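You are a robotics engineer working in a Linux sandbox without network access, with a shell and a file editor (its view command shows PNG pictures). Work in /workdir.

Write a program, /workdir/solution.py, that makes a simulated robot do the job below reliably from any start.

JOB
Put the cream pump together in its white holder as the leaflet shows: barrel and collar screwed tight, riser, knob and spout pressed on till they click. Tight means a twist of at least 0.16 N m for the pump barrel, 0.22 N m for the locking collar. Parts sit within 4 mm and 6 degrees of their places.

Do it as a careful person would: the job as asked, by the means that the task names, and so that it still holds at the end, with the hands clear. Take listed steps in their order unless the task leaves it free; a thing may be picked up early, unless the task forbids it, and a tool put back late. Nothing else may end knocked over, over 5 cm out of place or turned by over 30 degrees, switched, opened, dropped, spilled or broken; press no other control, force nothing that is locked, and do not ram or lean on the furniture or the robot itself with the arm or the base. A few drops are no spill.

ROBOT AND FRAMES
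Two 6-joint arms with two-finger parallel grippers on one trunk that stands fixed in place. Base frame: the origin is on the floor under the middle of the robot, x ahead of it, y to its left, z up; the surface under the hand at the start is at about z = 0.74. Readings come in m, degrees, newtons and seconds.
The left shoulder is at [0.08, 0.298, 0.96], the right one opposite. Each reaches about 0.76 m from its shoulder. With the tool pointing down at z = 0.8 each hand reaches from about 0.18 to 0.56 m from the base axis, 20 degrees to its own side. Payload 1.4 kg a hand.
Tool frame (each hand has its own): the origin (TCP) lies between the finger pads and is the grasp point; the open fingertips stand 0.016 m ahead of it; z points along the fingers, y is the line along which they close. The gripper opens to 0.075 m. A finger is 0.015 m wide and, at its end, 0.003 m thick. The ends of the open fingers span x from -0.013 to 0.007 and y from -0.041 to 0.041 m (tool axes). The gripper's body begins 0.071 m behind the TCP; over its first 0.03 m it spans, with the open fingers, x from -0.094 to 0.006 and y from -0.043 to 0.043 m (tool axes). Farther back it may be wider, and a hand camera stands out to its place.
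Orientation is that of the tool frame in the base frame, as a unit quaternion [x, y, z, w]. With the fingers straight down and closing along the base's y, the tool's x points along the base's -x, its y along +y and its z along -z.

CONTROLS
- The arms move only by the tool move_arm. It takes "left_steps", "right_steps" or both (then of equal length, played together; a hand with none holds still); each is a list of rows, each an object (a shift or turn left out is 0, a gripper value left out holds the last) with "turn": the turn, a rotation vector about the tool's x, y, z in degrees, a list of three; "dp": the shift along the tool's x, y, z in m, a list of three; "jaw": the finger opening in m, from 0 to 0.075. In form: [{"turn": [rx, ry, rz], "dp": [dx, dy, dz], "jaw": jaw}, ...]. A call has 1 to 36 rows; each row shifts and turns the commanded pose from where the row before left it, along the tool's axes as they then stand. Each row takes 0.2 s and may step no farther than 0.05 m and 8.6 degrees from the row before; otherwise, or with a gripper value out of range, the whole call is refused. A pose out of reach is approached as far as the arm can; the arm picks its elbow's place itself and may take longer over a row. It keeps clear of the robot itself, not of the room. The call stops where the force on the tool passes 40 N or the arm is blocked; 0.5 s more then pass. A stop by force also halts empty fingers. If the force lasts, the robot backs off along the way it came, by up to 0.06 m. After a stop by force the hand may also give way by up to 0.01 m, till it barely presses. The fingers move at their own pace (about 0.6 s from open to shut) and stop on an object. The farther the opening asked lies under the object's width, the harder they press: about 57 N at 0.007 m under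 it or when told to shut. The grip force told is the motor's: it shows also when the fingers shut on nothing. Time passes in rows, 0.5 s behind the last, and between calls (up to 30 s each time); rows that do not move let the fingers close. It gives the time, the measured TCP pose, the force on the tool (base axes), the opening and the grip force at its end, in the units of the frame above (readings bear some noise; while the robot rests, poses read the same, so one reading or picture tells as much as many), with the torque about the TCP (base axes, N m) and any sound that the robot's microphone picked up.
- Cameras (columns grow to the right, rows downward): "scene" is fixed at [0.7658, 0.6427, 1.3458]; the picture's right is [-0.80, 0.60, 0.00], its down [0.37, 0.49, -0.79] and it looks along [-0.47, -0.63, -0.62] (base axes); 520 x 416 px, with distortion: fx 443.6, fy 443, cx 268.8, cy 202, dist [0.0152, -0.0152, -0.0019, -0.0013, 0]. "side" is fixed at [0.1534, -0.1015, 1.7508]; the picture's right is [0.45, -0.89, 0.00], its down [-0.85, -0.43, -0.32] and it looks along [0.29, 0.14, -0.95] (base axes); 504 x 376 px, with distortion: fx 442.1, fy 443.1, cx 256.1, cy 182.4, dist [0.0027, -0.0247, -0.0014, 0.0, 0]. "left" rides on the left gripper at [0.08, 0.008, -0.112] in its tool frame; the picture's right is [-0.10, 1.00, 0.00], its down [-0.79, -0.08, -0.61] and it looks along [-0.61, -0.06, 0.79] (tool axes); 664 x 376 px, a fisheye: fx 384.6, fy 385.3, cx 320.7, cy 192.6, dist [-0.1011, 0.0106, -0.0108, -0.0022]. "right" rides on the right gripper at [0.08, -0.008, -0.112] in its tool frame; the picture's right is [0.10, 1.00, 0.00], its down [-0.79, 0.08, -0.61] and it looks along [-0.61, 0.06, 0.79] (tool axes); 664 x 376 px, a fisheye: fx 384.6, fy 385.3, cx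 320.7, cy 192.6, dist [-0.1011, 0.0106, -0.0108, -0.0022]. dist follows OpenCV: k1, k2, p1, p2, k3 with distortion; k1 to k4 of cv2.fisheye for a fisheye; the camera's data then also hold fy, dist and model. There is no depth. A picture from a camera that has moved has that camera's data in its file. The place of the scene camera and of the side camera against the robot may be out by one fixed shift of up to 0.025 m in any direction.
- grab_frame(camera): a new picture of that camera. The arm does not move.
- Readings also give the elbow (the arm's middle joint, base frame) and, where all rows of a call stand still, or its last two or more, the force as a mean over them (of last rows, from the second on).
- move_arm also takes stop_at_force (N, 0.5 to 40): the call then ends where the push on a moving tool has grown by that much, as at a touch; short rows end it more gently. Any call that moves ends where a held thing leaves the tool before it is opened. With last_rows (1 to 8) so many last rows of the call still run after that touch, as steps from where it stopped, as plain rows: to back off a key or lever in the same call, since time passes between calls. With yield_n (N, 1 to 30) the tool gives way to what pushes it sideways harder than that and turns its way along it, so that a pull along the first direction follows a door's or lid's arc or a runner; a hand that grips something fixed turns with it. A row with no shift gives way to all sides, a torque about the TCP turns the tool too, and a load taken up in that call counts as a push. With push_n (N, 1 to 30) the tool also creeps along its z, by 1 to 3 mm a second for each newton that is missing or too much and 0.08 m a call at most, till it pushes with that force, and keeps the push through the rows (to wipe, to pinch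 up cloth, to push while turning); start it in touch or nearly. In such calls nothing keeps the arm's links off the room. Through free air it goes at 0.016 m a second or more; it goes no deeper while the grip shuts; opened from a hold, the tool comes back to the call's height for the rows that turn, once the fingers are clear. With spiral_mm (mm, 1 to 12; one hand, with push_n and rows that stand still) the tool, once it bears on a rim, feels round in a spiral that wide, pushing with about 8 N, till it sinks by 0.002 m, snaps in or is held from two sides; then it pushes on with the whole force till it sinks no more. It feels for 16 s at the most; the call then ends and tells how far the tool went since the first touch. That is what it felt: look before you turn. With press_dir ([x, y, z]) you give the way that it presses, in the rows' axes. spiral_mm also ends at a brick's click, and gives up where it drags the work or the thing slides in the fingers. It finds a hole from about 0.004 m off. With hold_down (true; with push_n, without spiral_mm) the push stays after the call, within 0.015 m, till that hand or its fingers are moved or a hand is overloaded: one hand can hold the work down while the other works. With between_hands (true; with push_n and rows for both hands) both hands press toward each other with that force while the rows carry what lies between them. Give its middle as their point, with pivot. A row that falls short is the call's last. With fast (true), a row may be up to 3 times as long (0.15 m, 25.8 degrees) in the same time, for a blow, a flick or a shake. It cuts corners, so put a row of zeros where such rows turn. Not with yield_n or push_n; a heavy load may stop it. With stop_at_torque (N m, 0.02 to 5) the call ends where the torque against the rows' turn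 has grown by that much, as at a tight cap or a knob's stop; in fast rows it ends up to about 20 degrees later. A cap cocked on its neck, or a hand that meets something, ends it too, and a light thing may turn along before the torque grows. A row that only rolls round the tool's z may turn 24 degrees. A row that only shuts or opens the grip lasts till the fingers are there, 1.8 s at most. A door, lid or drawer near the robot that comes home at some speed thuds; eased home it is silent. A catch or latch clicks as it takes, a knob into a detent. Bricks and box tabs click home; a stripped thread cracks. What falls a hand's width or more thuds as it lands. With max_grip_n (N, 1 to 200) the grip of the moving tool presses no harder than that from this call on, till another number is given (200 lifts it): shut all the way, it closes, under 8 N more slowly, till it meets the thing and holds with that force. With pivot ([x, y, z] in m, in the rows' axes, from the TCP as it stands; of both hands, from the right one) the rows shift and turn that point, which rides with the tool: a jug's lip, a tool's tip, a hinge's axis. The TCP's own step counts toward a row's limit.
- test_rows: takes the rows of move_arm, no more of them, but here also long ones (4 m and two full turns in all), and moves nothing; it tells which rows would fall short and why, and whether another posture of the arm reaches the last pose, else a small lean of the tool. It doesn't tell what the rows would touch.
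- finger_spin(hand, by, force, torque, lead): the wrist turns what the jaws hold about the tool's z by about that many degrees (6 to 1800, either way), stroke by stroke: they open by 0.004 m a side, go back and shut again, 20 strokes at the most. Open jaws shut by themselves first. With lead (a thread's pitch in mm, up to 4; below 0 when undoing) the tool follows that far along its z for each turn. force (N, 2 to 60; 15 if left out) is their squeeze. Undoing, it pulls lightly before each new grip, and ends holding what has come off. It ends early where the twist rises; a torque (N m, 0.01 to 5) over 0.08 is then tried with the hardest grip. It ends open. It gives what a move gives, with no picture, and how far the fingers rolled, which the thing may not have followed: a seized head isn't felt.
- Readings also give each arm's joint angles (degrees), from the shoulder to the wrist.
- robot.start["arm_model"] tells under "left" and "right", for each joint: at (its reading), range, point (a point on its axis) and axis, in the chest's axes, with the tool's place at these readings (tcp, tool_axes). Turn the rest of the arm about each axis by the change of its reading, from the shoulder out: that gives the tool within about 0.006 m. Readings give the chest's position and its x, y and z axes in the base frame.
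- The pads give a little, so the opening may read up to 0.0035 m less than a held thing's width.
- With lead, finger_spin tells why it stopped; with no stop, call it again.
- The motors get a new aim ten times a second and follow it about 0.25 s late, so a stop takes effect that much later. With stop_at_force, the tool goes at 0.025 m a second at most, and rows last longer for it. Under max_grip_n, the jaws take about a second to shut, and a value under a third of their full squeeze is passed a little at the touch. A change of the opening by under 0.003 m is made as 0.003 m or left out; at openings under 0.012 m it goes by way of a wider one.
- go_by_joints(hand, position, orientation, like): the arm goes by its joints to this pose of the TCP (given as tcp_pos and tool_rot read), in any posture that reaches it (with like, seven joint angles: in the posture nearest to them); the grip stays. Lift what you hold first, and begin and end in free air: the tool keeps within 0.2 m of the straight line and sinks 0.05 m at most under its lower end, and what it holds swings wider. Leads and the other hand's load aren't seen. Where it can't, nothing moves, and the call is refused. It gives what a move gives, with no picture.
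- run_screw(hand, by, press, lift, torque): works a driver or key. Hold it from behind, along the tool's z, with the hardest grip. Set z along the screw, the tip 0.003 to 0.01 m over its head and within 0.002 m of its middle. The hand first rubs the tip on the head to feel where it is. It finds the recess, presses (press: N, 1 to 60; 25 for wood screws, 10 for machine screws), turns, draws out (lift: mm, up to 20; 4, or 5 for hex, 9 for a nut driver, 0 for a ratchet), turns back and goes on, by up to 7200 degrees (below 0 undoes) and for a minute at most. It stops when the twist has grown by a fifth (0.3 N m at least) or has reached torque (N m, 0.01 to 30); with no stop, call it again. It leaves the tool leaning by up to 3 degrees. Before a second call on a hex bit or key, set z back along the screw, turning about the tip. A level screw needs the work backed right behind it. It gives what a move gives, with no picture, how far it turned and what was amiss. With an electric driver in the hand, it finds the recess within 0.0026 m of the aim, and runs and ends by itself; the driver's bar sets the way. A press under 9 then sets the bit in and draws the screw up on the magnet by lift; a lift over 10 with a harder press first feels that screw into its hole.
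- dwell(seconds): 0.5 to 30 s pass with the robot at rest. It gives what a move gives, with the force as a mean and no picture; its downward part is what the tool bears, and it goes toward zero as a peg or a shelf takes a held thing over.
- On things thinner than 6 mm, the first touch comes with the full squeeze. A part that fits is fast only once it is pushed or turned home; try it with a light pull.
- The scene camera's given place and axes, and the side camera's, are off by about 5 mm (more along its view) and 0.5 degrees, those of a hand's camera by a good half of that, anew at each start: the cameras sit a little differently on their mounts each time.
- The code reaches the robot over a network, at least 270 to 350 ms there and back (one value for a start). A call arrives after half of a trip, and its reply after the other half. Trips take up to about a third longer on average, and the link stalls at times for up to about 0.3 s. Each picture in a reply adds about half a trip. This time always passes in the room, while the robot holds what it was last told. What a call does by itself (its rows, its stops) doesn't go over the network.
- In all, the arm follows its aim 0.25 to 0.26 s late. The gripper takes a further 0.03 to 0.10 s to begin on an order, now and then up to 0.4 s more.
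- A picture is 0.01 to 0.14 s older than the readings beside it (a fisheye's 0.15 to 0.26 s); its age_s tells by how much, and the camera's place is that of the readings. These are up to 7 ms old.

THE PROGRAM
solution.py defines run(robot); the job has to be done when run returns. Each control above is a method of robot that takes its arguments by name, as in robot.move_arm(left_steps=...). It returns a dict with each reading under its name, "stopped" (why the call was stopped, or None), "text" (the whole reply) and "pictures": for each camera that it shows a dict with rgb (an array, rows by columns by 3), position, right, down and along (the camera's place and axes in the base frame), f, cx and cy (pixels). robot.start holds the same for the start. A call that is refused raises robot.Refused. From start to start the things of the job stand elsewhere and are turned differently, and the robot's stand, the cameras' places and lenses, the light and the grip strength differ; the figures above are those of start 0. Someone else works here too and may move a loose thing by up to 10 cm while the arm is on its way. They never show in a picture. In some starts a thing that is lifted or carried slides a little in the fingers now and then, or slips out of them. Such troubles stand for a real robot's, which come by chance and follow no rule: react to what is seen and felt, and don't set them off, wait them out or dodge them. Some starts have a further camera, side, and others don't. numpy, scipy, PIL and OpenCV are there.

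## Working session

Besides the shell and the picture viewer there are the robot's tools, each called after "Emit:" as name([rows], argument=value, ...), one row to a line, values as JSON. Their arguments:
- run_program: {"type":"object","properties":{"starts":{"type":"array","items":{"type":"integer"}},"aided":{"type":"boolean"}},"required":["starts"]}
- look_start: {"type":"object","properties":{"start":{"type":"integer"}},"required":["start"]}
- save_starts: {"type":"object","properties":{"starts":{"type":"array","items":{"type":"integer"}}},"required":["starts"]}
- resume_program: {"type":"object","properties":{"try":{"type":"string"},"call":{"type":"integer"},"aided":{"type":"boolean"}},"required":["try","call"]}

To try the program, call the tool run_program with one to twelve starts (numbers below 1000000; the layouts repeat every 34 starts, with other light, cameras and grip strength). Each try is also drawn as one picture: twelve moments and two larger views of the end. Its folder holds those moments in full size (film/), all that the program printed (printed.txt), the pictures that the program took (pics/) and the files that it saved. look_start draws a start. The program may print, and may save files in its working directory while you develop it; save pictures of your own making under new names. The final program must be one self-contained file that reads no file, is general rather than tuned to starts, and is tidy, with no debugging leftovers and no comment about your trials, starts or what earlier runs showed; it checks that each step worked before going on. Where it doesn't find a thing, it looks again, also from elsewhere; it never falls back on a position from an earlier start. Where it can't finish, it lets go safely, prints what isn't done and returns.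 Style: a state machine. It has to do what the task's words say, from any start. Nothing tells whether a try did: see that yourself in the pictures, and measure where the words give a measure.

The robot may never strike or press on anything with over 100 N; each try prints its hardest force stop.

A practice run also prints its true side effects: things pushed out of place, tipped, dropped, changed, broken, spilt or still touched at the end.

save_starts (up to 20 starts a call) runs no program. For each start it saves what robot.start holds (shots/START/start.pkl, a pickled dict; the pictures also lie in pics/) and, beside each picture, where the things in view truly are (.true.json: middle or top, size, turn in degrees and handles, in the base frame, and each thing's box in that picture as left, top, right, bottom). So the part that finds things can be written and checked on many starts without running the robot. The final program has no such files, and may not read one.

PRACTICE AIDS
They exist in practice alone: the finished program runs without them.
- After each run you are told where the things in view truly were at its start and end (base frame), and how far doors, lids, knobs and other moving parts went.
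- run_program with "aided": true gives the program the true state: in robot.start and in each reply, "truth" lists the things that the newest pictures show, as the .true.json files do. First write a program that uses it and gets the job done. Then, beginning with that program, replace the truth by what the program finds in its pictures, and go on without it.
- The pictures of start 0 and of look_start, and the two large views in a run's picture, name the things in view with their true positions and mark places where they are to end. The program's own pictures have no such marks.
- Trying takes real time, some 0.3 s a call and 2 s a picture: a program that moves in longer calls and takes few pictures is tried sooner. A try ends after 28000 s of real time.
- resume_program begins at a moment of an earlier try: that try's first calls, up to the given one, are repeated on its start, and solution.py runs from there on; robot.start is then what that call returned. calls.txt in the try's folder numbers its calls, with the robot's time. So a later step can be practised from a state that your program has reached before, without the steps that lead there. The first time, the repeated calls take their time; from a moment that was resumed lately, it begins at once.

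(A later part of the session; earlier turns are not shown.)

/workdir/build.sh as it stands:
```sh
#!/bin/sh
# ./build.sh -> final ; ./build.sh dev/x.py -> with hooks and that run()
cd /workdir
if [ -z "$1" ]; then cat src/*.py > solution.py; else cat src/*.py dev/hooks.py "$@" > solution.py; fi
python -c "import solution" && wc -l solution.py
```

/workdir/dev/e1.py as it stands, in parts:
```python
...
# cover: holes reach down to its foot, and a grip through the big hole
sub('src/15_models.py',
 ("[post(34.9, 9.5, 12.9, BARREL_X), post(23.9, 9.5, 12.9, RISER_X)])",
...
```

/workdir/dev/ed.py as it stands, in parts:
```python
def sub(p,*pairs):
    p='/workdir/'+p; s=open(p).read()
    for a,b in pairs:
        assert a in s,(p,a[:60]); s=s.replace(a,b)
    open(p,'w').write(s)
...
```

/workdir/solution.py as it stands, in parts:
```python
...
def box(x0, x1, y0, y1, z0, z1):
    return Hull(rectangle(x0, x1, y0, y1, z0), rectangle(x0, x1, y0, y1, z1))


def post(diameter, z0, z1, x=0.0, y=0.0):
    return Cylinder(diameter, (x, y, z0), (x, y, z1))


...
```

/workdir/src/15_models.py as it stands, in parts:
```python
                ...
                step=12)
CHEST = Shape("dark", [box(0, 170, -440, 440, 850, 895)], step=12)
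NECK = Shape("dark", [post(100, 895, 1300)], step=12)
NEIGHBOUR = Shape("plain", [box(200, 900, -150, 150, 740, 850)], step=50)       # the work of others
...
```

```bash
cd /workdir && cat src/72_join.py src/80_job.py
```

```text
# ---------------------------------------------------------------------------------------------
# Skills: fitting a part into the pump.
# ---------------------------------------------------------------------------------------------

PITCH = 3 * MM
HOVER = 8 * MM  # over the highest point that a part could touch
TIGHT = 0.7     # N m as read, which includes up to 0.2 N m of the joints' friction
SPIRAL_ANGLES = np.sqrt(np.arange(48) * 4 * np.pi)
SPIRAL = np.c_[np.cos(SPIRAL_ANGLES), np.sin(SPIRAL_ANGLES), 0 * SPIRAL_ANGLES] * SPIRAL_ANGLES[:, None] * 0.19 * MM
NEARBY = np.mgrid[-16:17, -16:17, 0:1].reshape(3, -1).T * 0.25 * MM


def swung(tool, point, angle):
    return about(point, turned(EZ, angle)) @ tool


def gleam(picture, centre, radius):
    """How much brighter than its surroundings a ring about this point is, in grey levels."""
    grey = np.float32(patch_of(picture, centre, 24)[0]).mean(-1)
    bright = cv2.morphologyEx(grey, cv2.MORPH_TOPHAT, cv2.getStructuringElement(cv2.MORPH_ELLIPSE, (9, 9)))
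    ring = 24 + (NEARBY[:, None] / MM + radius * round_about(1, 0.3))[..., :2]
    return np.median(sample(bright, ring), 1).max()


class Fitter(Handler):
    def __init__(self, robot):
        super().__init__(robot)
        self.built = []

    def suppose_seated(self, step, least=(0, 0, 0)):
        """Takes a part to be on its seat to within its play, or to within `least` if that is more."""
        thing, (turn, sideways, height) = self.things[step.part], np.maximum(step.play, least)
        thing.reset(self.things[step.base], step.local)
        thing.doubt((turn, turn, min(turn, 1)), (sideways, sideways, height))

    def refresh(self):
        """Any work on the pump may shift its parts within their play."""
        for step in self.built:
            self.suppose_seated(step)

    def seat_of(self, step):
        """Where the part of a step belongs. A round part may stay turned as it is."""
        thing, seat = self.things[step.part], self.things[step.base].pose() @ step.local
        if thing.parent and thing.shape in SYMMETRIC:
            turn = seat[:3, :3].T @ thing.pose()[:3, :3]
            seat = seat @ turned(EZ, np.arctan2(turn[1, 0] - turn[0, 1], turn[0, 0] + turn[1, 1]))
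        return seat

    def offset(self, step):
        """Where the part is, from its seat."""
        return carry(inverse(self.seat_of(step)), self.things[step.part].pose()[:3, 3])

    def height(self, step):
        return self.offset(step)[2]

    def offer(self, arm, step, attempt):
        """Holds the part just over its opening, while the other hand's camera looks on."""
        ring = round_about(0.02, 0.016) * 0.02
        points = carry(self.seat_of(step), np.vstack([ring + EZ * (step.clear + z) * MM for z in (-25, 25)]))
        thing, base = arm.load, self.things[step.base]
        self.look(arm, base, thing)
        if thing.shape is not BALL and self.watch(arm.partner, points, [base, thing], crosswise(arm.eye(), points), 8 * attempt):
            thing.doubt(2 * MM / thing.shape.radius / DEG, 0.5)     # its tilt shows best from the side
            self.look(arm.partner, base, thing)
        self.align(arm, step, step.clear * MM + HOVER)

    def compare(self, arm, step):
        """Looks at the held part and its base. Tells by how much the belief was off."""
        before = self.offset(step)
        for eye in (arm,) if arm.partner.parked() else (arm, arm.partner):
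            self.look(eye, self.things[step.base], arm.load)
        return length((self.offset(step) - before)[:2])

    def align(self, arm, step, height):
        """Brings the part to this height over its seat, by sight."""
        def settle():
            arm.settle(arm.tool_for(self.seat_of(step) @ shifted(z=height)), point=arm.load.local[:3, 3], tries=3)

        for _ in range(3):
            settle()
            if self.compare(arm, step) < 0.7 * MM:
                break
        settle()

    def withdraw(self, arm, step):
        arm.ease()
        arm.push(EZ * ((step.clear + 15) * MM - self.height(step)), step=8 * MM)
        arm.trim()
        self.check_hold(arm)

    def lower(self, arm, step):
        """Lowers the part, and feels for the opening wherever it is caught on a rim."""
        searches, overshoot = 0, 0 if step.gleam else 3 * MM
        for _ in range(50):
            left = self.height(step) - step.low * MM
            depth = min(6 * MM, max(left, 0) + overshoot)
            if arm.push(EZ * (arm.strain()[2] - depth), step=3 * MM):
                break
            if self.height(step) < (step.low + 3) * MM:
                if depth < 6 * MM or arm.strain()[2] > 3 * MM:
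                    return True
            elif arm.strain()[2] > 4 * MM:
                searches += 1
                if searches > 4 or not (self.feel if step.base == "holder" else self.peck)(arm, step):
                    break
        return False

    def feel(self, arm, step):
        """Slides the part over the rim in a spiral, pressing lightly, till it sinks."""
        rim = self.height(step)
        offset = (self.seat_of(step) - arm.load.pose())[:3, 3] * (1, 1, 0)
        middle = shifted(*(arm.strain() + offset - 3.2 * MM * EZ)) @ arm.command
        for piece in np.array_split(SPIRAL, 8):
            if arm.play([shifted(*shift) @ middle for shift in piece]):
                return False
            if self.height(step) < rim - 1.8 * MM:
                arm.push(arm.strain() * (1, 1, 0))
                return True
        return False

    def peck(self, arm, step):
        """Takes a new look, and then sets the part down on the likeliest spot of the rim that is
        left, till it sinks. Sliding would rock the pump."""
        touch = arm.hand.reading[2, 3]
        arm.push(EZ * (arm.strain()[2] + 5 * MM))
        self.align(arm, step, self.height(step))
        rim = self.height(step) + touch - arm.hand.reading[2, 3]
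        odds, bias = np.exp(-0.5 * (length(NEARBY) / (1.5 * MM)) ** 2), 0
        for _ in range(24):
            aim = NEARBY[odds.argmax()]
            place = self.seat_of(step) @ shifted(*(aim - bias + rim * EZ))
            over = arm.hand.reading_at(arm.posture_for(arm.tool_for(place)))
            lifted = shifted(z=over[2, 3] + 5 * MM - arm.command[2, 3]) @ arm.command
            if arm.play([lifted] + [shifted(z=rise * MM) @ over for rise in (5, 2, -1, -3, -5)]):
                return False
            if self.height(step) < rim - 1.5 * MM:
                return True
            landed = self.offset(step) * (1, 1, 0)
            odds *= 1 - 0.8 * np.exp(-0.5 * (length(NEARBY - landed) / (0.8 * MM)) ** 2)
            bias += 0.3 * (landed - aim)
        return False

    def free_arc(self, arm, tool, axis):
        """How far the open hand can turn about an upright through this point, clockwise and back."""
        angles = np.arange(-150, 151, 5) * DEG
        postures = arm.hand.kinematics.solve(np.array([swung(tool, axis, angle) for angle in angles]))
        free = arm.hand.leeway(postures) > 3 * DEG
        terrain = self.world.terrain([arm.load], arm.partner.hand)
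        free[free] = terrain.room(arm.hand, postures[free], arm.grasp.opening - 2 * MM) > -1 * MM
        return [sign * 5 * DEG * np.argmin(np.r_[free[30 + sign::sign], False]) for sign in (-1, 1)]

    def screw(self, arm, step):
        """Turns the part clockwise about its axis, stroke by stroke, till it is tight."""
        arm.partner.park()
        thing, hand, seat = arm.load, arm.hand, self.seat_of(step)
        self.refresh()
        tool, axis, top = arm.tool_for(seat), seat[:3, 3], min(self.height(step), step.low * MM)
        end, start = self.free_arc(arm, shifted(z=top / 2) @ tool, axis)
        if start - end < 40 * DEG:
            raise Setback(f"no room to turn the {step.part}")
        angle, turned_by, torque, careful = 0, 0, 0, 0

        def path(first, last, press=0):
            height = max(top - turned_by / (2 * np.pi) * PITCH, 0) - press
            angles = np.linspace(first, last, 2 + int(abs(last - first) / (7 * DEG)))[1:]
            return [shifted(z=height) @ swung(tool, axis, angle) for angle in angles]

        while torque < TIGHT:
            careful = 4 if torque > 0.23 else careful - 1
            piece = (1.5 if torque > 0.5 else 2.5 if careful > 0 else 16) * DEG
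            if angle - piece < end:
                arm.glide(*path(angle, angle))
                arm.jaws(arm.grasp.opening - 2 * MM)
                thing.attach(self.things[step.base])
                arm.glide(*path(angle, start))
                arm.trim()
                arm.settle(*path(start, start), 1 * MM, tries=2)
                arm.jaws(SHUT)
                thing.reset(hand, inverse(hand.pose()) @ thing.pose())
                angle = start
            if arm.glide(*path(angle, angle - piece, 5 * MM)) or turned_by > 4.5 * 2 * np.pi:
                raise Setback(f"the {step.part} does not get tight")
            angle, turned_by, torque = angle - piece, turned_by + piece, arm.torque_about(axis)

    def press(self, arm, step):
        """Pushes the part down harder and harder till it clicks. The wrist gives way under the
        load and would tip the pump over, so the command is moved against that."""
        hand = arm.hand
        for _ in range(30):
            if arm.clicked or arm.force()[2] > 34 or self.height(step) < -12 * MM:
                break
            place = arm.load.pose()
            upright = self.seat_of(step) @ shifted(z=self.height(step))
            back = blend(place, upright, 0.7) @ inverse(place) @ hand.pose()
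            rates = hand.kinematics.rates(hand.posture())
            give = rates[3:].T @ (hand.pose()[2, :3] * -1.5) / STIFFNESS
            give += np.linalg.solve(rates, to_twist(inverse(hand.pose()) @ back))
            if arm.play([hand.nominal.forward(hand.nominal.solve(arm.command, 0) + give)]):
                break
        if not arm.clicked:
            raise Setback(f"the {step.part} does not click")

    def misfit(self, step):
        """How far the part is off its seat: sideways, in height, and in angle."""
        twist = to_twist(inverse(self.seat_of(step)) @ self.things[step.part].pose())
        return length(twist[3:5]), abs(twist[5]), length(twist[:3])

    def seated(self, step):
        (sideways, height, angle), (turn, _, rise) = self.misfit(step), step.play
        return sideways < 3.5 * MM and height < 3 * max(rise, 1) * MM and angle < max(3 * turn, 5) * DEG

    def measure(self, arm, step):
        """Looks from one side after another where the part that was let go has come to rest, till
        it is seen on its seat. Tells whether it is seen at all."""
        thing, base = self.things[step.part], self.things[step.base]
        self.refresh()
        self.suppose_seated(step)
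        if step.gleam:
            arm.partner.park()
            return self.peers_in(arm, step)
        points, found = thing.landmarks(), None
        for attempt in range(arm.partner.parked(), 4):
            self.suppose_seated(step, (1.5, 1, 3.5))
            if attempt:
                arm.partner.park()
                self.watch(arm, points, [thing], crosswise(arm.eye(), points), 3 * attempt - 3)
            _, fit = self.look(arm if attempt else arm.partner, base, thing)
            if fit.share > GOOD_FIT and thing.height_doubt() < 1.5 * MM:
                found = thing.local
                if self.seated(step):
                    return True
        if found is not None:
            thing.local = found
        return found is not None

    def peers_in(self, arm, step):
        """Looks straight down into the opening for the gleam of the part."""
        thing, (radius, height) = self.things[step.part], step.gleam
        top = EZ * height * MM
        for attempt in range(3):
            points = carry(thing.pose(), top + radius * MM * round_about(1, 1))
            self.watch(arm, points, [thing], lambda views: 30 * (1 + views[:, 2]), 3 * attempt)
            view = View(self.world, arm.hand, arm.picture())
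            self.world.learn(view, self.things[step.base])
            if gleam(view.picture, carry(seen(view.camera, thing), top), radius) > 20:
                return True
        return False




# ---------------------------------------------------------------------------------------------
# The state machine. Each state is a method that returns the next one.
# ---------------------------------------------------------------------------------------------

class Job:
    PATIENCE = 8        # setbacks in one step
    LEGS = 12           # times that a part is set down on the way, in one step

    def __init__(self, robot):
        self.fitter, self.troubles = Fitter(robot), (Setback, robot.Refused, ValueError, cv2.error)
        self.world, self.things = self.fitter.world, self.fitter.things
        self.steps = list(STEPS)
        self.surveys = self.setbacks = self.legs = 0
        self.arm, self.thing, self.carry = self.fitter.arms["left"], None, None
        self.engaged = self.fastened = False

    @property
    def step(self):
        return self.steps[0]

    def run(self):
        state = self.start
        while state:
            try:
                state = state()
            except self.troubles as trouble:
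                print(f"Setback: {trouble}.")
                self.setbacks += 1
                state = self.recover if self.setbacks <= self.PATIENCE else self.finish

    def start(self):
        self.fitter.calibrate()
        return self.survey

    def survey(self):
        """Finds all things, and looks once more from elsewhere if one is missing."""
        for _ in range(2):
            self.fitter.survey(variety=min(self.surveys, 1))
            self.surveys += 1
            if all(thing.known for thing in self.things.values()):
                break
        return self.plan

    def plan(self):
        """Chooses what to pick up next and where to bring it."""
        holder, part = self.things["holder"], self.things[self.step.part]
        for thing in (holder, self.things["left board"]):
            if not thing.known:
                raise Setback(f"the {thing.name} is not to be seen")
        if not part.known:      # it is not on the table, so it may be in the pump
            self.thing, self.fastened, part.known = part, self.step.means == "weight", True
            return self.check
        self.fitter.refresh()
        self.thing, self.carry = choose_carry(self.world, self.step, self.fitter.seat_of(self.step))
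        self.arm = self.fitter.arms[self.carry.hand.name]
        self.legs += not self.carry.to_seat
        return self.fetch if self.legs <= self.LEGS else self.finish

    def fetch(self):
        self.fitter.pick(self.arm, self.thing, self.carry.grasp)
        return self.insert if self.carry.to_seat else self.shift

    def shift(self):
        """Sets a part down elsewhere, to get it out of the way or to take it anew."""
        self.fitter.set_down(self.arm, self.carry.goal)
        return self.plan

    def insert(self):
        self.fitter.bring(self.arm, self.carry.goal @ shifted(z=(self.step.clear + 18) * MM))
        for attempt in range(3):
            self.fitter.offer(self.arm, self.step, attempt)
            self.arm.clicked = False
            if self.fitter.lower(self.arm, self.step) or self.arm.clicked:
                return self.fasten
            self.fitter.withdraw(self.arm, self.step)
        raise Setback(f"the {self.step.part} does not go in")

    def fasten(self):
        self.engaged = True
        if self.step.means == "screw":
            self.fitter.screw(self.arm, self.step)
        elif self.step.means == "press":
            self.fitter.press(self.arm, self.step)
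        self.fastened = True
        return self.check

    def check(self):
        """Lets go, and looks whether the part sits where it belongs."""
        step, thing, fastened = self.step, self.thing, self.fastened
        if self.arm.load:
            self.arm.release(self.things[step.base])
        in_sight = self.fitter.measure(self.arm, step)
        self.engaged = self.fastened = False
        felt = fastened and step.means != "weight"
        if fastened and self.fitter.seated(step) if in_sight else felt:
            return self.advance
        sideways, height, angle = self.fitter.misfit(step)
        if not in_sight:
            thing.lose()
        elif felt or step.means != "weight" and sideways < 3.5 * MM and angle < 8 * DEG:
            return self.regrip
        thing.attach(None)
        raise Setback(f"the {step.part} is not on its seat")

    def regrip(self):
        """Takes a part that is in but not fast where it stands."""
        self.legs += 1
        hand, grasp = Planner(self.world, self.thing).in_place(self.step)
        self.arm, self.engaged = self.fitter.arms[hand.name], True
        self.fitter.grip(self.arm, self.thing, grasp)
        self.arm.clicked = False
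        return self.fasten if self.legs <= self.LEGS else self.finish

    def advance(self):
        print(f"The {self.step.part} is in place.")
        self.fitter.built.append(self.steps.pop(0))
        self.setbacks = self.legs = 0
        return self.plan if self.steps else self.finish

    def recover(self):
        if self.engaged and self.thing.known:
            return self.check
        self.engaged = self.fastened = False
        self.free_hands()
        return self.survey

    def free_hands(self):
        for arm in self.fitter.arms.values():
            if arm.load and self.engaged:
                arm.release(self.things[self.step.base])
            elif arm.load:
                self.fitter.set_down(arm, arm.origin)
            arm.back_off()

    def finish(self):
        """Leaves the hands empty and clear, and tells how far the job has got."""
        for _ in range(3):
            try:
                self.free_hands()
                for arm in self.fitter.arms.values():
                    arm.park()
                break
            except self.troubles as trouble:
                print(f"Setback: {trouble}.")
        print("Not done: " + ", ".join(step.part for step in self.steps) if self.steps else "The pump is together.")


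def run(robot):
    Job(robot).run()
```

```bash
cd /workdir && cat src/60_search.py; cat dev/log.py dev/ed.py dev/snap.py dev/b9.py
```

```text
# ---------------------------------------------------------------------------------------------
# Finding things whose places aren't known, in several views from above.
# ---------------------------------------------------------------------------------------------

UPRIGHT, INVERTED = np.eye(4), turned(EY, np.pi)
ON_SIDE = [turned(EX, 90 * DEG), turned(EX, -90 * DEG)]


def lying(angle=90):
    return turned(EY, angle * DEG)


# How each shape can rest, first as it stands in the pump.
ATTITUDES = {
    HOLDER: [UPRIGHT], LEAFLET: [UPRIGHT], BALL: [UPRIGHT],
    BODY: [UPRIGHT, *ON_SIDE, INVERTED], COVER: [UPRIGHT, INVERTED],
    BARREL: [UPRIGHT, lying(), INVERTED], RISER: [UPRIGHT, lying()], SPRING: [UPRIGHT, lying()],
    PLUNGER: [UPRIGHT, lying(96.5)], COLLAR: [UPRIGHT, INVERTED, lying()],
    KNOB: [UPRIGHT, INVERTED, lying(77)], SPOUT: [UPRIGHT, lying(), lying(-90)],
}
COVERING = LEAFLET, CHEST, SCREWS, *GRIPS       # nothing is sought on these
BENCH = np.moveaxis(np.mgrid[0.15:0.83:4 * MM, -0.66:0.6:4 * MM], 0, -1)


def ground_seen(view, spots):
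    """Where points of the table fall in a view, and whether the robot leaves them in sight."""
    points = carry(inverse(view.camera.pose()), np.dstack([spots, np.full(spots.shape[:2], TABLE)]))
    pixels = view.picture.project(points)
    visible = view.picture.shows(pixels) & (length(points) < 0.55)
    visible[visible] = ~hidden_by(view.robot, np.zeros(3), points[visible])
    return pixels, visible


def find_boards(views):
    """The rough poses of the two blue boards, the left one first."""
    votes = np.zeros(BENCH.shape[:2], np.float32)
    for view in views:
        pixels, visible = ground_seen(view, BENCH)
        red, _, blue = np.moveaxis(sample(view.picture.rgb, pixels).astype(float), -1, 0)
        votes += visible * np.where(blue > 1.4 * red + 10, 1, -0.5)
    votes, boards = np.clip(votes, -0.5, 1), []
    around = np.moveaxis(np.mgrid[-40:41, -40:41, 0:1], 0, -1)[:, :, 0] * 4 * MM
    turns = [turned(EZ, yaw * DEG) for yaw in range(-180, 0, 3)]
    stencils = [np.float32(PLATE.distance(around @ turn[:3, :3] - 4 * MM * EZ) < 0) for turn in turns]
    for _ in range(2):
        scores = np.array([cv2.filter2D(votes, -1, stencil / stencil.sum()) for stencil in stencils])
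        turn, *spot = np.unravel_index(scores.argmax(), scores.shape)
        if scores.max() > 0.3:
            boards.append(shifted(*BENCH[tuple(spot)], TABLE + 8 * MM) @ turns[turn])
            votes[length(BENCH - BENCH[tuple(spot)]) < 0.14] = -0.5
    return sorted(boards, key=lambda board: -board[1, 3])


class Chart:
    """A view laid flat on the table. For each of several directions it tells where an edge runs
    that no known thing accounts for (above 0), and where none does (below 0)."""
    CELL, SIZE, DIRECTIONS = 2 * MM, 440, 8

    def __init__(self, view):
        self.view, self.eye = view, view.camera.pose()[:3, 3]
        ticks = (np.arange(self.SIZE // 2) * 2 + 0.5 - self.SIZE / 2) * self.CELL
        pixels, visible = ground_seen(view, self.eye[:2] + np.dstack(np.meshgrid(ticks, ticks, indexing="ij")))
        self.seen = cv2.resize(cv2.erode(np.float32(visible), None, borderValue=0), None, fx=2, fy=2)
        self.open = self.seen.copy()
        smooth = cv2.GaussianBlur(view.picture.rgb.astype(np.float32), (0, 0), 0.8)
        flat = sample(smooth, cv2.resize(np.float32(pixels), None, fx=4, fy=4))
        down, right = (cv2.Scharr(flat, -1, dx, 1 - dx, scale=1 / 32) for dx in (0, 1))
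        dd, dr, rr = (cv2.blur(cv2.transform(a * b, np.full((1, 3), 1 / 3)), (3, 3))
                      for a, b in ((down, down), (down, right), (right, right)))
        faint, layers = 0.8 + 2 * view.picture.slopes[2], []
        for angle in np.arange(self.DIRECTIONS) * np.pi / self.DIRECTIONS:
            cos, sin = float(np.cos(angle)), float(np.sin(angle))
            along = abs(dd * cos ** 2 + dr * (2 * cos * sin) + rr * sin ** 2)
            strength = np.maximum(np.sqrt(abs(dd + rr - along)) - 1.2 * np.sqrt(along), 0) ** 2
            merit = cv2.dilate(strength / (strength + 2 * faint ** 2), np.ones((5, 5)))
            merit = cv2.resize(merit, None, fx=0.5, fy=0.5, interpolation=cv2.INTER_AREA)
            usual = cv2.blur(merit * self.open, (19, 19)) / (cv2.blur(self.open, (19, 19)) + 0.01)
            layers.append((merit - np.maximum(usual, 0.3)) * self.open)
        self.layers = np.array(layers)
        dd, dr, rr = (cv2.blur(product, (3, 3)) for product in (dd, dr, rr))
        crossed = np.maximum(0.45 * (dd + rr) - 0.55 * np.hypot(dd - rr, 2 * dr), 0)
        glitter = crossed / (crossed + 2 * faint ** 2) * (flat[..., 2] < 1.4 * flat[..., 0] + 10)
        self.glitter = cv2.resize(glitter, None, fx=0.5, fy=0.5, interpolation=cv2.INTER_AREA) * self.open

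    def cells(self, x, y, z):
        east, north, up = np.float32(self.eye)
        scale = np.float32((up - TABLE) / self.CELL) / np.maximum(up - z, np.float32(0.01))
        row, column = (np.clip(offset * scale + (self.SIZE + 1) / 2, 0, self.SIZE - 1).astype(np.int32)
                       for offset in (x - east, y - north))
        return row, column

    def account_for(self, shape, place):
        """Takes a known thing's edges out, and all that it hides unless things may lie on it."""
        kept = np.ones(self.open.shape, np.float32)
        for solid in shape.solids if shape in COVERING else ():
            cells = np.stack(self.cells(*carry(place, solid.skin(3 * shape.step)).T)[::-1], 1)
            cv2.fillConvexPoly(kept, cv2.convexHull(cells), 0)
        self.glitter *= cv2.erode(kept, None)
        points = carry(place, shape.outline(carry(inverse(place), self.eye)).points)
        for row, column in zip(*self.cells(*points.T)):
            cv2.circle(kept, (int(column), int(row)), 1 + round(shape.step / 2 / self.CELL), 0, -1)
        self.layers *= kept
        self.open *= kept

    def sparkle(self):
        """A ball mirrors the room, so it has edges in all directions, and there are none round it."""
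        distance = np.hypot(*np.mgrid[-10:11, -10:11]) * self.CELL
        within, near, around = (np.float32(zone / zone.sum()) for zone in
                                (distance < 5.5 * MM, distance < 14 * MM, abs(distance - 15 * MM) < 4.5 * MM))
        edges = np.maximum(self.layers.max(0), 0)
        return cv2.filter2D(self.glitter, -1, within - near) - 0.6 * cv2.filter2D(edges, -1, around)

    def evidence(self, shape, attitude, yaws, centres):
        """For each of these centres near one another, and each yaw, the sum along the outline."""
        sight = self.eye - centres.mean(0)
        ring = sketches(shape, attitude, min(round(angle_between(sight, EZ) / (12 * DEG)), 4))
        rows = ring[np.rint((heading(sight) - yaws) / (2 * np.pi) * len(ring)).astype(int) % len(ring)]
        turns = Rotation.from_rotvec(yaws[:, None] * EZ).as_matrix().transpose(0, 2, 1)
        points, ways = rows[..., :3] @ turns, rows[..., 3:6] @ turns
        rays = sight - points
        flat = ways[..., :2] - rays[..., :2] * ways[..., 2:] / rays[..., 2:]
        layer = np.rint(np.arctan2(flat[..., 1], flat[..., 0]) / np.pi * self.DIRECTIONS).astype(np.int32)
        row, column = self.cells(*(np.float32(centres[:, axis, None, None]) + np.float32(points[..., axis])
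                                   for axis in range(3)))
        found = self.layers.take((layer % self.DIRECTIONS * self.SIZE + row) * self.SIZE + column)
        return np.einsum("cyp,yp->cy", found, np.float32(rows[..., 6] * np.minimum(length(flat), 1)))


def resting(shape, attitude):
    """The pose of a shape that rests on z = 0 with its centre over the origin."""
    place = ATTITUDES[shape][attitude] @ shifted(*-shape.centre)
    return shifted(z=-carry(place, shape.skin)[:, 2].min()) @ place


@lru_cache(maxsize=None)
def sketches(shape, attitude, lean):
    """Some points of the outline with their directions and weights, as seen from all round."""
    place, ring = ATTITUDES[shape][attitude] @ shifted(*-shape.centre), []
    for azimuth in range(0, 360, 20 if lean else 360):
        eye = carry(turned(EZ, azimuth * DEG) @ turned(EY, lean * 12 * DEG), 0.35 * EZ)
        outline = shape.outline(carry(inverse(place), eye))
        ways = outline.ways @ place[:3, :3].T
        weights = np.cumsum(np.where(outline.outer, 1, 0.5) * length(np.cross(ways, unit(eye))))
        count = int(np.clip(shape.radius / (1.5 * MM), 16, 80))
        chosen = np.searchsorted(weights, (np.arange(count) + 0.5) / count * weights[-1])
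        ring.append(np.c_[carry(place, outline.points[chosen]), ways[chosen],
                          np.full(count, weights[-1] / count * shape.step / (8 * MM))])
    return np.array(ring)


WITHIN, AROUND = (np.vstack([radius * round_about(radius, step)[:, :2] for radius in radii])
                  for radii, step in (((2, 3.5, 4.6), 1.8), ((9, 12), 3.3)))      # a ball, in millimetres


def patch_of(picture, centre, reach):
    """The picture round a point of the camera's frame, in cells of a millimetre, and their axes."""
    axes, ticks = swing(EZ, unit(centre))[:3, :2], np.arange(-reach, reach + 1) * MM
    return sample(picture.rgb, picture.project(centre + np.dstack(np.meshgrid(ticks, ticks)) @ axes.T)), axes


def ball_likeness(picture, centres):
    """Above 0 at those of these nearby points that look like a ball: mottled by what it mirrors,
    unlike all round it, and not blue."""
    patch, axes = patch_of(picture, centres.mean(0), 32)
    grey, brush = np.float32(patch).mean(-1), cv2.getStructuringElement(cv2.MORPH_ELLIPSE, (5, 5))
    mottle = cv2.morphologyEx(grey, cv2.MORPH_CLOSE, brush) - cv2.morphologyEx(grey, cv2.MORPH_OPEN, brush)
    middles = ((centres - centres.mean(0)) @ axes / MM + 32)[:, None]
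    zones = middles + WITHIN, middles + AROUND
    within, around = (np.float32(sample(patch, zone)) for zone in zones)
    faint = (0.08 * around.mean((1, 2))[:, None] + 2) ** 2
    unlike = np.partition(((within[:, :, None] - around[:, None]) ** 2).mean(-1), 3)[..., 3]
    inner, outer = (1 - 2 * faint / (sample(mottle, zone) ** 2 + 2 * faint) for zone in zones)
    blue = within[..., 2] > 1.4 * within[..., 0] + 10
    return (20 * unlike / (unlike + faint) + 26 * inner - 9 * blue).mean(1) - 18 * outer.mean(1) - 18


def spot_ball(world, views, ball, place, reach):
    """The merit and the pose of the likeliest ball within so many millimetres of a pose."""
    ticks = np.arange(-reach, reach + 1, 1.5) * MM
    spots = carry(place, BALL.centre) + np.array(list(itertools.product(ticks, ticks, [1.5 * MM])))
    scores = []
    for view in views:
        centres = carry(inverse(view.camera.pose()), spots)
        middle = centres.mean(0)
        if (view.picture.shows(view.picture.project(middle), 10) and length(middle) < 0.5
                and not hidden_by(world.screens(view, [ball]), np.zeros(3), middle - 8 * MM * unit(middle))):
            scores.append(ball_likeness(view.picture, centres))
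    merits = np.sum(scores, 0) / (len(scores) + 1) if scores else np.full(len(spots), -20.0)
    for other in world.known():
        if other.shape is BALL and other is not ball:
            merits[length(spots - other.centre()) < 12 * MM] = -20
    weights = np.exp(merits / 2) * (length(spots - spots[merits.argmax()]) < 7 * MM)
    return merits.max(), shifted(*weights @ spots / weights.sum() - BALL.centre - 1.5 * MM * EZ)


def same_place(shape, one, other):
    near = length(carry(one, shape.centre) - carry(other, shape.centre)) < 0.01
    axes = [] if shape is BALL else [2] if shape in SYMMETRIC else [0, 2]
    return near and all(one[:3, axis] @ other[:3, axis] > 0.8 for axis in axes)


class Search:
    """Finds things in kept views, one after the other. What is found can't mislead any more."""

    def __init__(self, world, views):
        self.world, self.views = world, views
        self.charts = [Chart(view) for view in views]
        self.floor, self.free = np.full(BENCH.shape[:2], TABLE), np.ones(BENCH.shape[:2], bool)
        for piece in [(CHEST, np.eye(4)), *world.pieces()]:
            self.account_for(*piece)

    def account_for(self, shape, place):
        for chart in self.charts:
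            chart.account_for(shape, place)
        tops = Terrain([(shape, place)], widest=1).floors(BENCH)[..., 0]
        if shape in COVERING:
            self.free &= tops < TABLE + MM
        elif shape in (BOARD, HOLDER):
            self.floor = np.maximum(self.floor, tops)
        if shape is HOLDER:
            self.free &= (abs(BENCH[..., 1] - place[1, 3]) < WORKPLACE) & (BENCH[..., 0] > place[0, 3] - TABLE_EDGE)

    def busy(self, reach):
        """The free spots that have unexplained edges near them in a good part of their views."""
        edges, seen_from, size = 0, 0, (1 + 2 * int(reach / Chart.CELL),) * 2
        for chart in self.charts:
            cells = chart.cells(BENCH[..., 0], BENCH[..., 1], self.floor + 5 * MM)
            near = cv2.blur(np.maximum(chart.layers.max(0), 0), size)[cells]
            edges, seen_from = edges + np.minimum(near / 0.1, 1), seen_from + cv2.blur(chart.open, size)[cells]
        return self.free & (edges > 0.45 * seen_from + 0.2)

    def candidates(self, shape, attitude, busy):
        """The likeliest poses of a shape that rests in this attitude, with their scores."""
        place = resting(shape, attitude)
        reach = length(carry(place, shape.skin)[:, :2]).max()
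        steps = 1 if shape in SYMMETRIC and abs(place[2, 2]) > 0.99 else int(np.clip(reach / (1.4 * MM), 12, 120))
        yaws = np.arange(steps) * 2 * np.pi / steps
        if shape in (HOLDER, LEAFLET):      # both face the robot
            yaws = yaws[abs(yaws - 1.5 * np.pi) < 30 * DEG]
            busy = busy & (BENCH[..., 0] > 0.2 + reach)
        floor = cv2.blur(np.minimum(self.floor, TABLE + 8 * MM), (1 + 2 * int(reach / (8 * MM)),) * 2)
        spots = np.dstack([BENCH, floor])[busy]
        centres, scores = spots + carry(place, shape.centre), np.zeros((len(spots), len(yaws)), np.float32)
        tiles = np.argwhere(busy) // 20 @ (1000, 1)
        for tile in (tiles == number for number in np.unique(tiles)):
            for chart in self.charts:
                if shape is LEAFLET or chart.open[chart.cells(*centres[tile].T)].any():
                    scores[tile] += chart.evidence(shape, attitude, yaws, centres[tile])
        found = []
        while len(found) < 6 and scores.max(initial=0) > 0:
            spot, yaw = np.unravel_index(scores.argmax(), scores.shape)
            found.append((scores.max(), shifted(*spots[spot]) @ turned(EZ, yaws[yaw]) @ place))
            near = length(spots - spots[spot]) < max(0.012, 0.4 * reach)
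            scores[np.ix_(near, np.cos(yaws - yaws[yaw]) > 0)] = 0
        return found

    def outline_places(self, shape):
        busy = self.busy(np.clip(0.6 * shape.radius, 0.008, 0.04))
        found = [entry for attitude in range(len(ATTITUDES[shape])) for entry in self.candidates(shape, attitude, busy)]
        found.sort(key=lambda entry: -entry[0])
        return [place for score, place in found[:8] if score > 0.45 * found[0][0]]

    def sparkling_places(self):
        scores, seen_from, places = 0, 1, []
        for chart in self.charts:
            cells = chart.cells(BENCH[..., 0], BENCH[..., 1], self.floor + 8 * MM)
            visible = cv2.erode(chart.seen, np.ones((5, 5)))
            scores, seen_from = scores + (chart.sparkle() * visible)[cells], seen_from + visible[cells]
        scores = scores / seen_from * self.free
        for _ in range(16):
            spot = np.unravel_index(scores.argmax(), scores.shape)
            places.append(shifted(*BENCH[spot], self.floor[spot]))
            scores[length(BENCH - BENCH[spot]) < 0.012] = 0
        return places

    def sights(self, thing, place):
        """Supposes that the thing has about this pose, and gives the views to test that in."""
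        thing.reset(None, place)
        edge = thing.shape in GRIPS and np.ptp(self.floor[length(BENCH - thing.centre()[:2]) < thing.shape.radius]) > 0
        tilt = 5 if edge else 0.05 if thing.shape is HOLDER else 0.5
        thing.doubt((tilt, tilt, 3), (2, 2, 2 if edge else 0.7))
        return [(view, thing) for view in self.views if view.shows(thing)]

    def test(self, thing, place):
        """How much better than by chance the views agree with about this pose, and the pose."""
        if thing.shape is BALL:
            return spot_ball(self.world, self.views, thing, place, 6)
        sights = self.sights(thing, place)
        fits = self.world.fit(sights, 0) if sights else []
        support, expected = sum(fit.support for fit in fits), sum(fit.expected for fit in fits)
        return (support - 0.3 * expected) / np.sqrt(expected + 10), place

    def best_place(self, thing, hints):
        """The likeliest pose of a thing, after its merit. Poses that proved wrong twice are left out."""
        places = self.sparkling_places() if thing.shape is BALL else self.outline_places(thing.shape)
        drift = np.mean([chart.view.camera.pose()[:2, 3] - chart.eye[:2] for chart in self.charts], 0)
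        tests = [self.test(thing, place) for place in [*hints, *(shifted(*drift) @ place for place in places)]]
        return max((test for test in tests if sum(same_place(thing.shape, test[1], old) for old in thing.missed_at) < 2),
                   key=lambda test: test[0], default=(0, None))

    def accept(self, thing, place):
        sights, thing.known = self.sights(thing, place), True
        if thing.shape is LEAFLET:          # too rough a model to correct the cameras by
            fit, (view, _) = max(zip(self.world.fit(sights, 0), sights), key=lambda entry: entry[0].support)
            thing.reset(None, view.camera.pose() @ fit.relative)
        elif thing.shape is not BALL:
            self.world.match(sights, 0)
        self.account_for(thing.shape, thing.pose())
        if thing.name in FITTINGS:
            self.account_for(FITTINGS[thing.name], thing.pose())

    def confirm(self, thing):
        """Takes the thing for known if it is still where it was."""
        merit, place = self.test(thing, thing.pose())
        if merit > 1.5:
            self.accept(thing, place)

    def find(self, things, hints=()):
        """Finds things that may be taken for each other, the clearest first."""
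        things = [thing for thing in things if not thing.known]
        while things:
            (merit, place), thing = max(((self.best_place(thing, hints), thing) for thing in things),
                                        key=lambda entry: entry[0][0])
            things.remove(thing)
            if merit > 0:
                self.accept(thing, place)


SEARCH_ORDER = (["leaflet"], ["holder"], ["riser"], ["spout"], ["body"], ["cover"], ["collar"], ["knob"],
                ["barrel"], ["spring", "plunger"], ["first ball"], ["second ball"])
RESTS = {"riser": shifted(0, 0.05, 0), "spout": shifted(0.075, 0.075, 0.016)}      # on the right board


def place_views(world, views):
    """Finds the boards, and corrects the cameras' poses by them and by what else stands fixed."""
    places = find_boards(views)
    for name, place in zip(("left board", "right board"), places if len(places) == 2 else ()):
        board = world.things[name]
        if not (board.known and same_place(BOARD, board.pose(), place)):
            board.reset(None, place)
            board.doubt((0.02, 0.02, 5), (15, 15, 0.05))
            board.known = True
    anchors = [thing for thing in world.known() if thing.shape in (BOARD, HOLDER)]

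    def amount(view):
        return sum(len(seen_outline(view.picture, thing.shape, seen(view.camera, thing), view.robot)) for thing in anchors)

    for view in sorted(views, key=amount, reverse=True):
        sights = [(view, thing) for thing in anchors if view.shows(thing)]
        if sights:
            world.match(sights, view.wobble())


def take_stock(world, views):
    """Finds all that is loose or unknown in these kept views."""
    loose = [thing for thing in world.loose() if thing.known]
    for thing in loose:
        thing.known = False
    place_views(world, views)
    search, board = Search(world, views), world.things["right board"]
    for thing in loose:
        search.confirm(thing)
    for names in SEARCH_ORDER:
        hints = [board.pose() @ RESTS[name] for name in names if name in RESTS and board.known]
        search.find([world.things[name] for name in names], hints)
# ---- dev logging wrapper ----
import sys,functools,faulthandler,resource
def rel(a,b): return (to_twist(inverse(a)@b)/spread(1,1)).round(1)
VERBOSE=False
def note(*a):
    LOG.append(('note',CALLS[0],' '.join(map(str,a))))
_print=print
def save_notes(): open('notes.txt','w').write(''.join('%d %s\n'%e[1:] for e in LOG if e[0]=='note'))
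def print(*a):
    if isinstance(sys.exc_info()[1],(ValueError,cv2.error)): a+=(traceback.format_exc()[-700:],)
    note('PRINT',*a); _print(CALLS[0],*a)
def wrap(cls,name,pre=None,post=None):
    f=getattr(cls,name)
    @functools.wraps(f)
    def g(self,*a,**k):
        if pre: pre(self,*a,**k)
        r=f(self,*a,**k)
        if post: post(r,self,*a,**k)
        return r
    setattr(cls,name,g)
def tilt(t): return angle_between(t[:3,2],-EZ)/DEG
def where(t): p=t.pose(); return '%s %s t%.0f y%.0f'%(t.name,(t.centre()*1e3).round(),angle_between(p[:3,2],EZ)/DEG,heading(p[:3,0])/DEG) if t.known else t.name+' UNKNOWN'
class Pk(pickle.Pickler):
    def persistent_id(s,o):
        if isinstance(o,Spy): return 'ROBOT'
        if isinstance(o,type) and o.__name__=='Refused': return 'REFUSED'
        if isinstance(o,(Shape,Step)) or (isinstance(o,type) and o.__module__==Shape.__module__):
            for k,v in globals().items():
                if v is o: return k
            for i,v in enumerate(STEPS):
                if v is o: return 'STEPS[%d]'%i
        return None
def freeze(job,state):
    import io
    for a in job.fitter.arms.values(): a.reply={k:v for k,v in a.reply.items() if k!='pictures'}
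    b=io.BytesIO(); Pk(b).dump(job); LOG.append(('snap',CALLS[0],state,b.getvalue()))
def thaw(data,robot):
    import io
    class U(pickle.Unpickler):
        def persistent_load(s,k): return robot if k=='ROBOT' else robot.Refused if k=='REFUSED' else eval(k)
        def find_class(s,m,n): return globals()[n] if n in globals() and not m.startswith(('numpy','builtins')) else super().find_class(m,n)
    return U(io.BytesIO(data)).load()
def state_pre(name):
    def pre(job):
        note('==',name,job.step.part if job.steps else '','t=%.0f cpu=%.0f'%(max(a.reply.get('time_s',0) for a in job.fitter.arms.values()),time.process_time()),'mem=%d'%(resource.getrusage(resource.RUSAGE_SELF).ru_maxrss/1024))
        if name in ('plan','survey'): save_notes()
        if name in ('plan','insert','fasten','check','survey','recover'): freeze(job,name)
    return pre
for _n,_f in list(vars(Job).items()):
    if callable(_f) and _n not in ('__init__','run','free_hands') and _f.__code__.co_argcount==1: wrap(Job,_n,state_pre(_n))
def plan_post(r,job):
    c=job.carry
    if c: note('  plan',where(job.thing),'|',c.hand.name,'cost %.1f'%c.cost,'at',c.grasp.point*1e3,'tilt %.0f>%.0f'%(tilt(job.thing.pose()@c.grasp.tool),tilt(c.goal@c.grasp.tool)),'seat' if c.to_seat else ('to',(c.goal[:3,3]*1e3).round(),c.goal[2,2].round(1)))
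wrap(Job,'plan',None,plan_post)
wrap(Handler,'survey',None,lambda r,s,*a,**k:[note('    ',where(t)) for t in s.things.values()])
def learn_post(r,w,view,*things):
    note('    look',view.hand.name[0],*['%s %.2f/%.0f'%(t.name,f.share,f.expected) for t,f in zip(things,r)],rel(things[0].pose(),things[-1].pose()) if len(things)>1 else rel(np.eye(4),things[0].local) if things and things[0].held() else where(things[0]) if things else '')
wrap(World,'learn',None,learn_post)
wrap(Handler,'sees',None,lambda r,*a,**k: r or note('    NOT SEEN'))
def arm_state(arm): return 'strain %s F %s gap %.1f'%((arm.strain()/MM).round(1),arm.force().round(),arm.hand.gap*1e3)
def seat_state(s,arm,step): return '%s %s'%(rel(s.seat_of(step),s.things[step.part].pose()),arm_state(arm))
for _n in ('align','offer','lower','feel','peck','screw','press','measure'):
    wrap(Fitter,_n,(lambda n:lambda s,arm,step,*a,**k:note('  >',n,seat_state(s,arm,step)) if n in ('feel','peck') else None)(_n),(lambda n:lambda r,s,arm,step,*a,**k:note('  <',n,r,seat_state(s,arm,step)))(_n))
wrap(Handler,'grip',None,lambda r,s,arm,thing,grasp:note('  < grip',arm_state(arm),'off',rel(inverse(grasp.tool),thing.local)))
wrap(Handler,'watch',None,lambda r,s,arm,*a,**k:note('  < watch',arm.name,r))
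wrap(Arm,'torque_about',None,lambda r,arm,p:LOG.append(('torque',CALLS[0],r)))
RESUME=None
def run(robot):
    robot=Spy(robot); faulthandler.enable(open('fault.txt','w'))
    try:
        if RESUME:
            L=pickle.load(open(f'/workdir/runs/{RESUME[0]}/log.pkl','rb')); e=[e for e in L if e[0]=='snap' and e[1]==RESUME[1] and e[2]==RESUME[2]][0]
            job=thaw(e[3],robot); CALLS[0]=RESUME[1]; del L
            job.start=getattr(job,RESUME[2])
        else: job=Job(robot)
        job.PATIENCE=3; job.run()
    except BaseException: print(traceback.format_exc()[-900:])
    save_log(); save_notes()
def sub(p,*pairs):
    p='/workdir/'+p; s=open(p).read()
    for a,b in pairs:
        assert a in s,(p,a[:60]); s=s.replace(a,b)
    open(p,'w').write(s)
def cut(p,a,b,new):
    "replace from marker a up to (not including) marker b (None = end)"
    p='/workdir/'+p; s=open(p).read(); i=s.index(a); j=s.index(b,i+1) if b else len(s); open(p,'w').write(s[:i]+new+s[j:])
from view import *
import io
def thaw(L,call,state=None,robot=None):
    e=[e for e in L if e[0]=='snap' and e[1]==call and state in (None,e[2])][-1]
    class U(pickle.Unpickler):
        def persistent_load(s,k): return robot if k=='ROBOT' else Exception if k=='REFUSED' else eval(k)
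        def find_class(s,m,n): return globals()[n] if n in globals() and not m.startswith(('numpy','builtins')) else super().find_class(m,n)
    return U(io.BytesIO(e[3])).load()
def tilt(t): return angle_between(t[:3,2],-EZ)/DEG
def topview(W,centre,size=0.3,n=430):
    ter=W.terrain(); g=np.moveaxis(np.mgrid[size/2:-size/2:n*1j,size/2:-size/2:n*1j],0,-1)+centre[:2]
    h=ter.floors(g)[...,0]; return cv2.applyColorMap(np.uint8(np.clip(np.sqrt(np.maximum(h-TABLE,0)/0.2),0,1)*255),cv2.COLORMAP_TURBO)[...,::-1].copy()
def at_call(W,L,n):
    r=[e for e in L if e[0]=='call' and e[1]<=n and e[2]=='move_arm'][-1][4]
    for name,h in W.hands.items(): h.arrive(pose(Rotation.from_quat(r[name+'_tool_rot']).as_matrix(),r[name+'_tcp_pos']),r[name+'_finger_gap'])
"b9.py RUN call : why no plan"
from snap import *
from PIL import Image
L=loadlog(sys.argv[1]); J=thaw(L,int(sys.argv[2]),'plan'); W=J.world; step=J.step; c=W.things[step.part]; P=Planner(W,c)
def show(tag,s,place):
    print(tag,'min %.1f n=%d'%(s.min(),np.isfinite(s).sum()))
    for h in range(2):
        f=s[h].ravel()
        for k in np.argsort(f)[:3]:
            g=P.grasps[k]
            if np.isfinite(f[k]): print('   ',h,g.point*1e3,'tilt %.0f'%tilt(place@g.tool),'%.1f'%f[k])
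print(step.part,c.centre(),W.things['holder'].centre(),[t.name for t in W.loose() if t.known and t is not c and on_holder(W,t)])
show('start',P.start,c.pose()); seat=J.fitter.seat_of(step); show('seat',P.rate_seat(step,seat),seat)
Image.fromarray(np.hstack([topview(W,c.centre(),0.4),topview(W,seat[:3,3],0.4)])).save('../tmp/a.png')
```

```bash
cd /workdir/dev
python - <<'E'
from ed import *
sub('src/15_models.py',('box(0, 170, -440, 440, 850, 895)','box(0, 166, -440, 440, 800, 860)'),('post(100, 895, 1300)','post(100, 860, 1300)'))
E
python b9.py 035_start61 726; grep -n "PRINT\|  plan" ../runs/035_start61/notes.txt | cut -c1-190 | head -50
```

```text
collar [ 0.205 -0.004  0.75 ] [ 0.39  -0.049  0.749] []
start min 0.5 n=65
    0 [ 0.  0. 12.] tilt 10 0.5
    0 [ 0.  0. 12.] tilt 10 0.5
    0 [ 0.  0. 12.] tilt 10 0.5
    1 [ 0.  0. 12.] tilt 10 0.5
    1 [ 0.  0. 12.] tilt 10 0.5
    1 [ 0.  0. 12.] tilt 10 0.5
seat min 4.4 n=11
    1 [ 0.  0. 12.] tilt 10 4.4
    1 [ 0.  0. 12.] tilt 20 4.6
    1 [ 0.  0. 12.] tilt 10 4.7
19:44   plan plunger [425.  35. 749.] t97 y7 | left cost 2.8 at [0. 0. 7.] tilt 3>4 ('to', array([292., 162., 762.]), np.float64(-0.1))
33:71   plan body [288.  -9. 761.] t0 y-91 | right cost 1.2 at [35.  0. 33.] tilt 0>0 seat
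60:113 PRINT The body is in place.
62:113   plan first ball [411. 344. 747.] t0 y0 | left cost 1.4 at [0. 0. 7.] tilt 0>0 seat
83:142 PRINT The first ball is in place.
85:142   plan second ball [517.  52. 747.] t0 y0 | left cost 2.0 at [0. 0. 7.] tilt 20>20 seat
106:172 PRINT The second ball is in place.
108:172   plan barrel [510. -70. 761.] t90 y175 | left cost 5.2 at [ 0.  0. 50.] tilt 50>40 seat
136:464 PRINT The barrel is in place.
138:464   plan riser [ 443. -309.  810.] t0 y-137 | right cost 1.0 at [ 0.  0. 94.] tilt 10>10 seat
166:520 PRINT The riser is in place.
168:520   plan spring [262. 120. 775.] t3 y81 | right cost 1.2 at [ 0.  0. 45.] tilt 20>20 seat
191:563 PRINT The spring is in place.
193:563   plan plunger [316. 188. 759.] t97 y145 | left cost 3.5 at [ 0.  0. 53.] tilt 27>70 seat
217:604 PRINT The plunger is in place.
219:604   plan cover [ 316. -482.  751.] t8 y-68 | right cost 6.0 at [3. 0. 8.] tilt 8>0 ('to', array([ 362., -259.,  748.]), np.float64(1.0))
230:630   plan cover [ 363. -261.  756.] t1 y-90 | right cost 1.8 at [3. 0. 8.] tilt 9>10 seat
281:726 PRINT The cover is in place.
283:726 PRINT Setback: no way to bring the collar.
302:765 PRINT Setback: no way to bring the collar.
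321:803 PRINT Setback: no way to bring the collar.
340:839 PRINT Setback: no way to bring the collar.
342:839 PRINT Not done: collar, knob, spout
```

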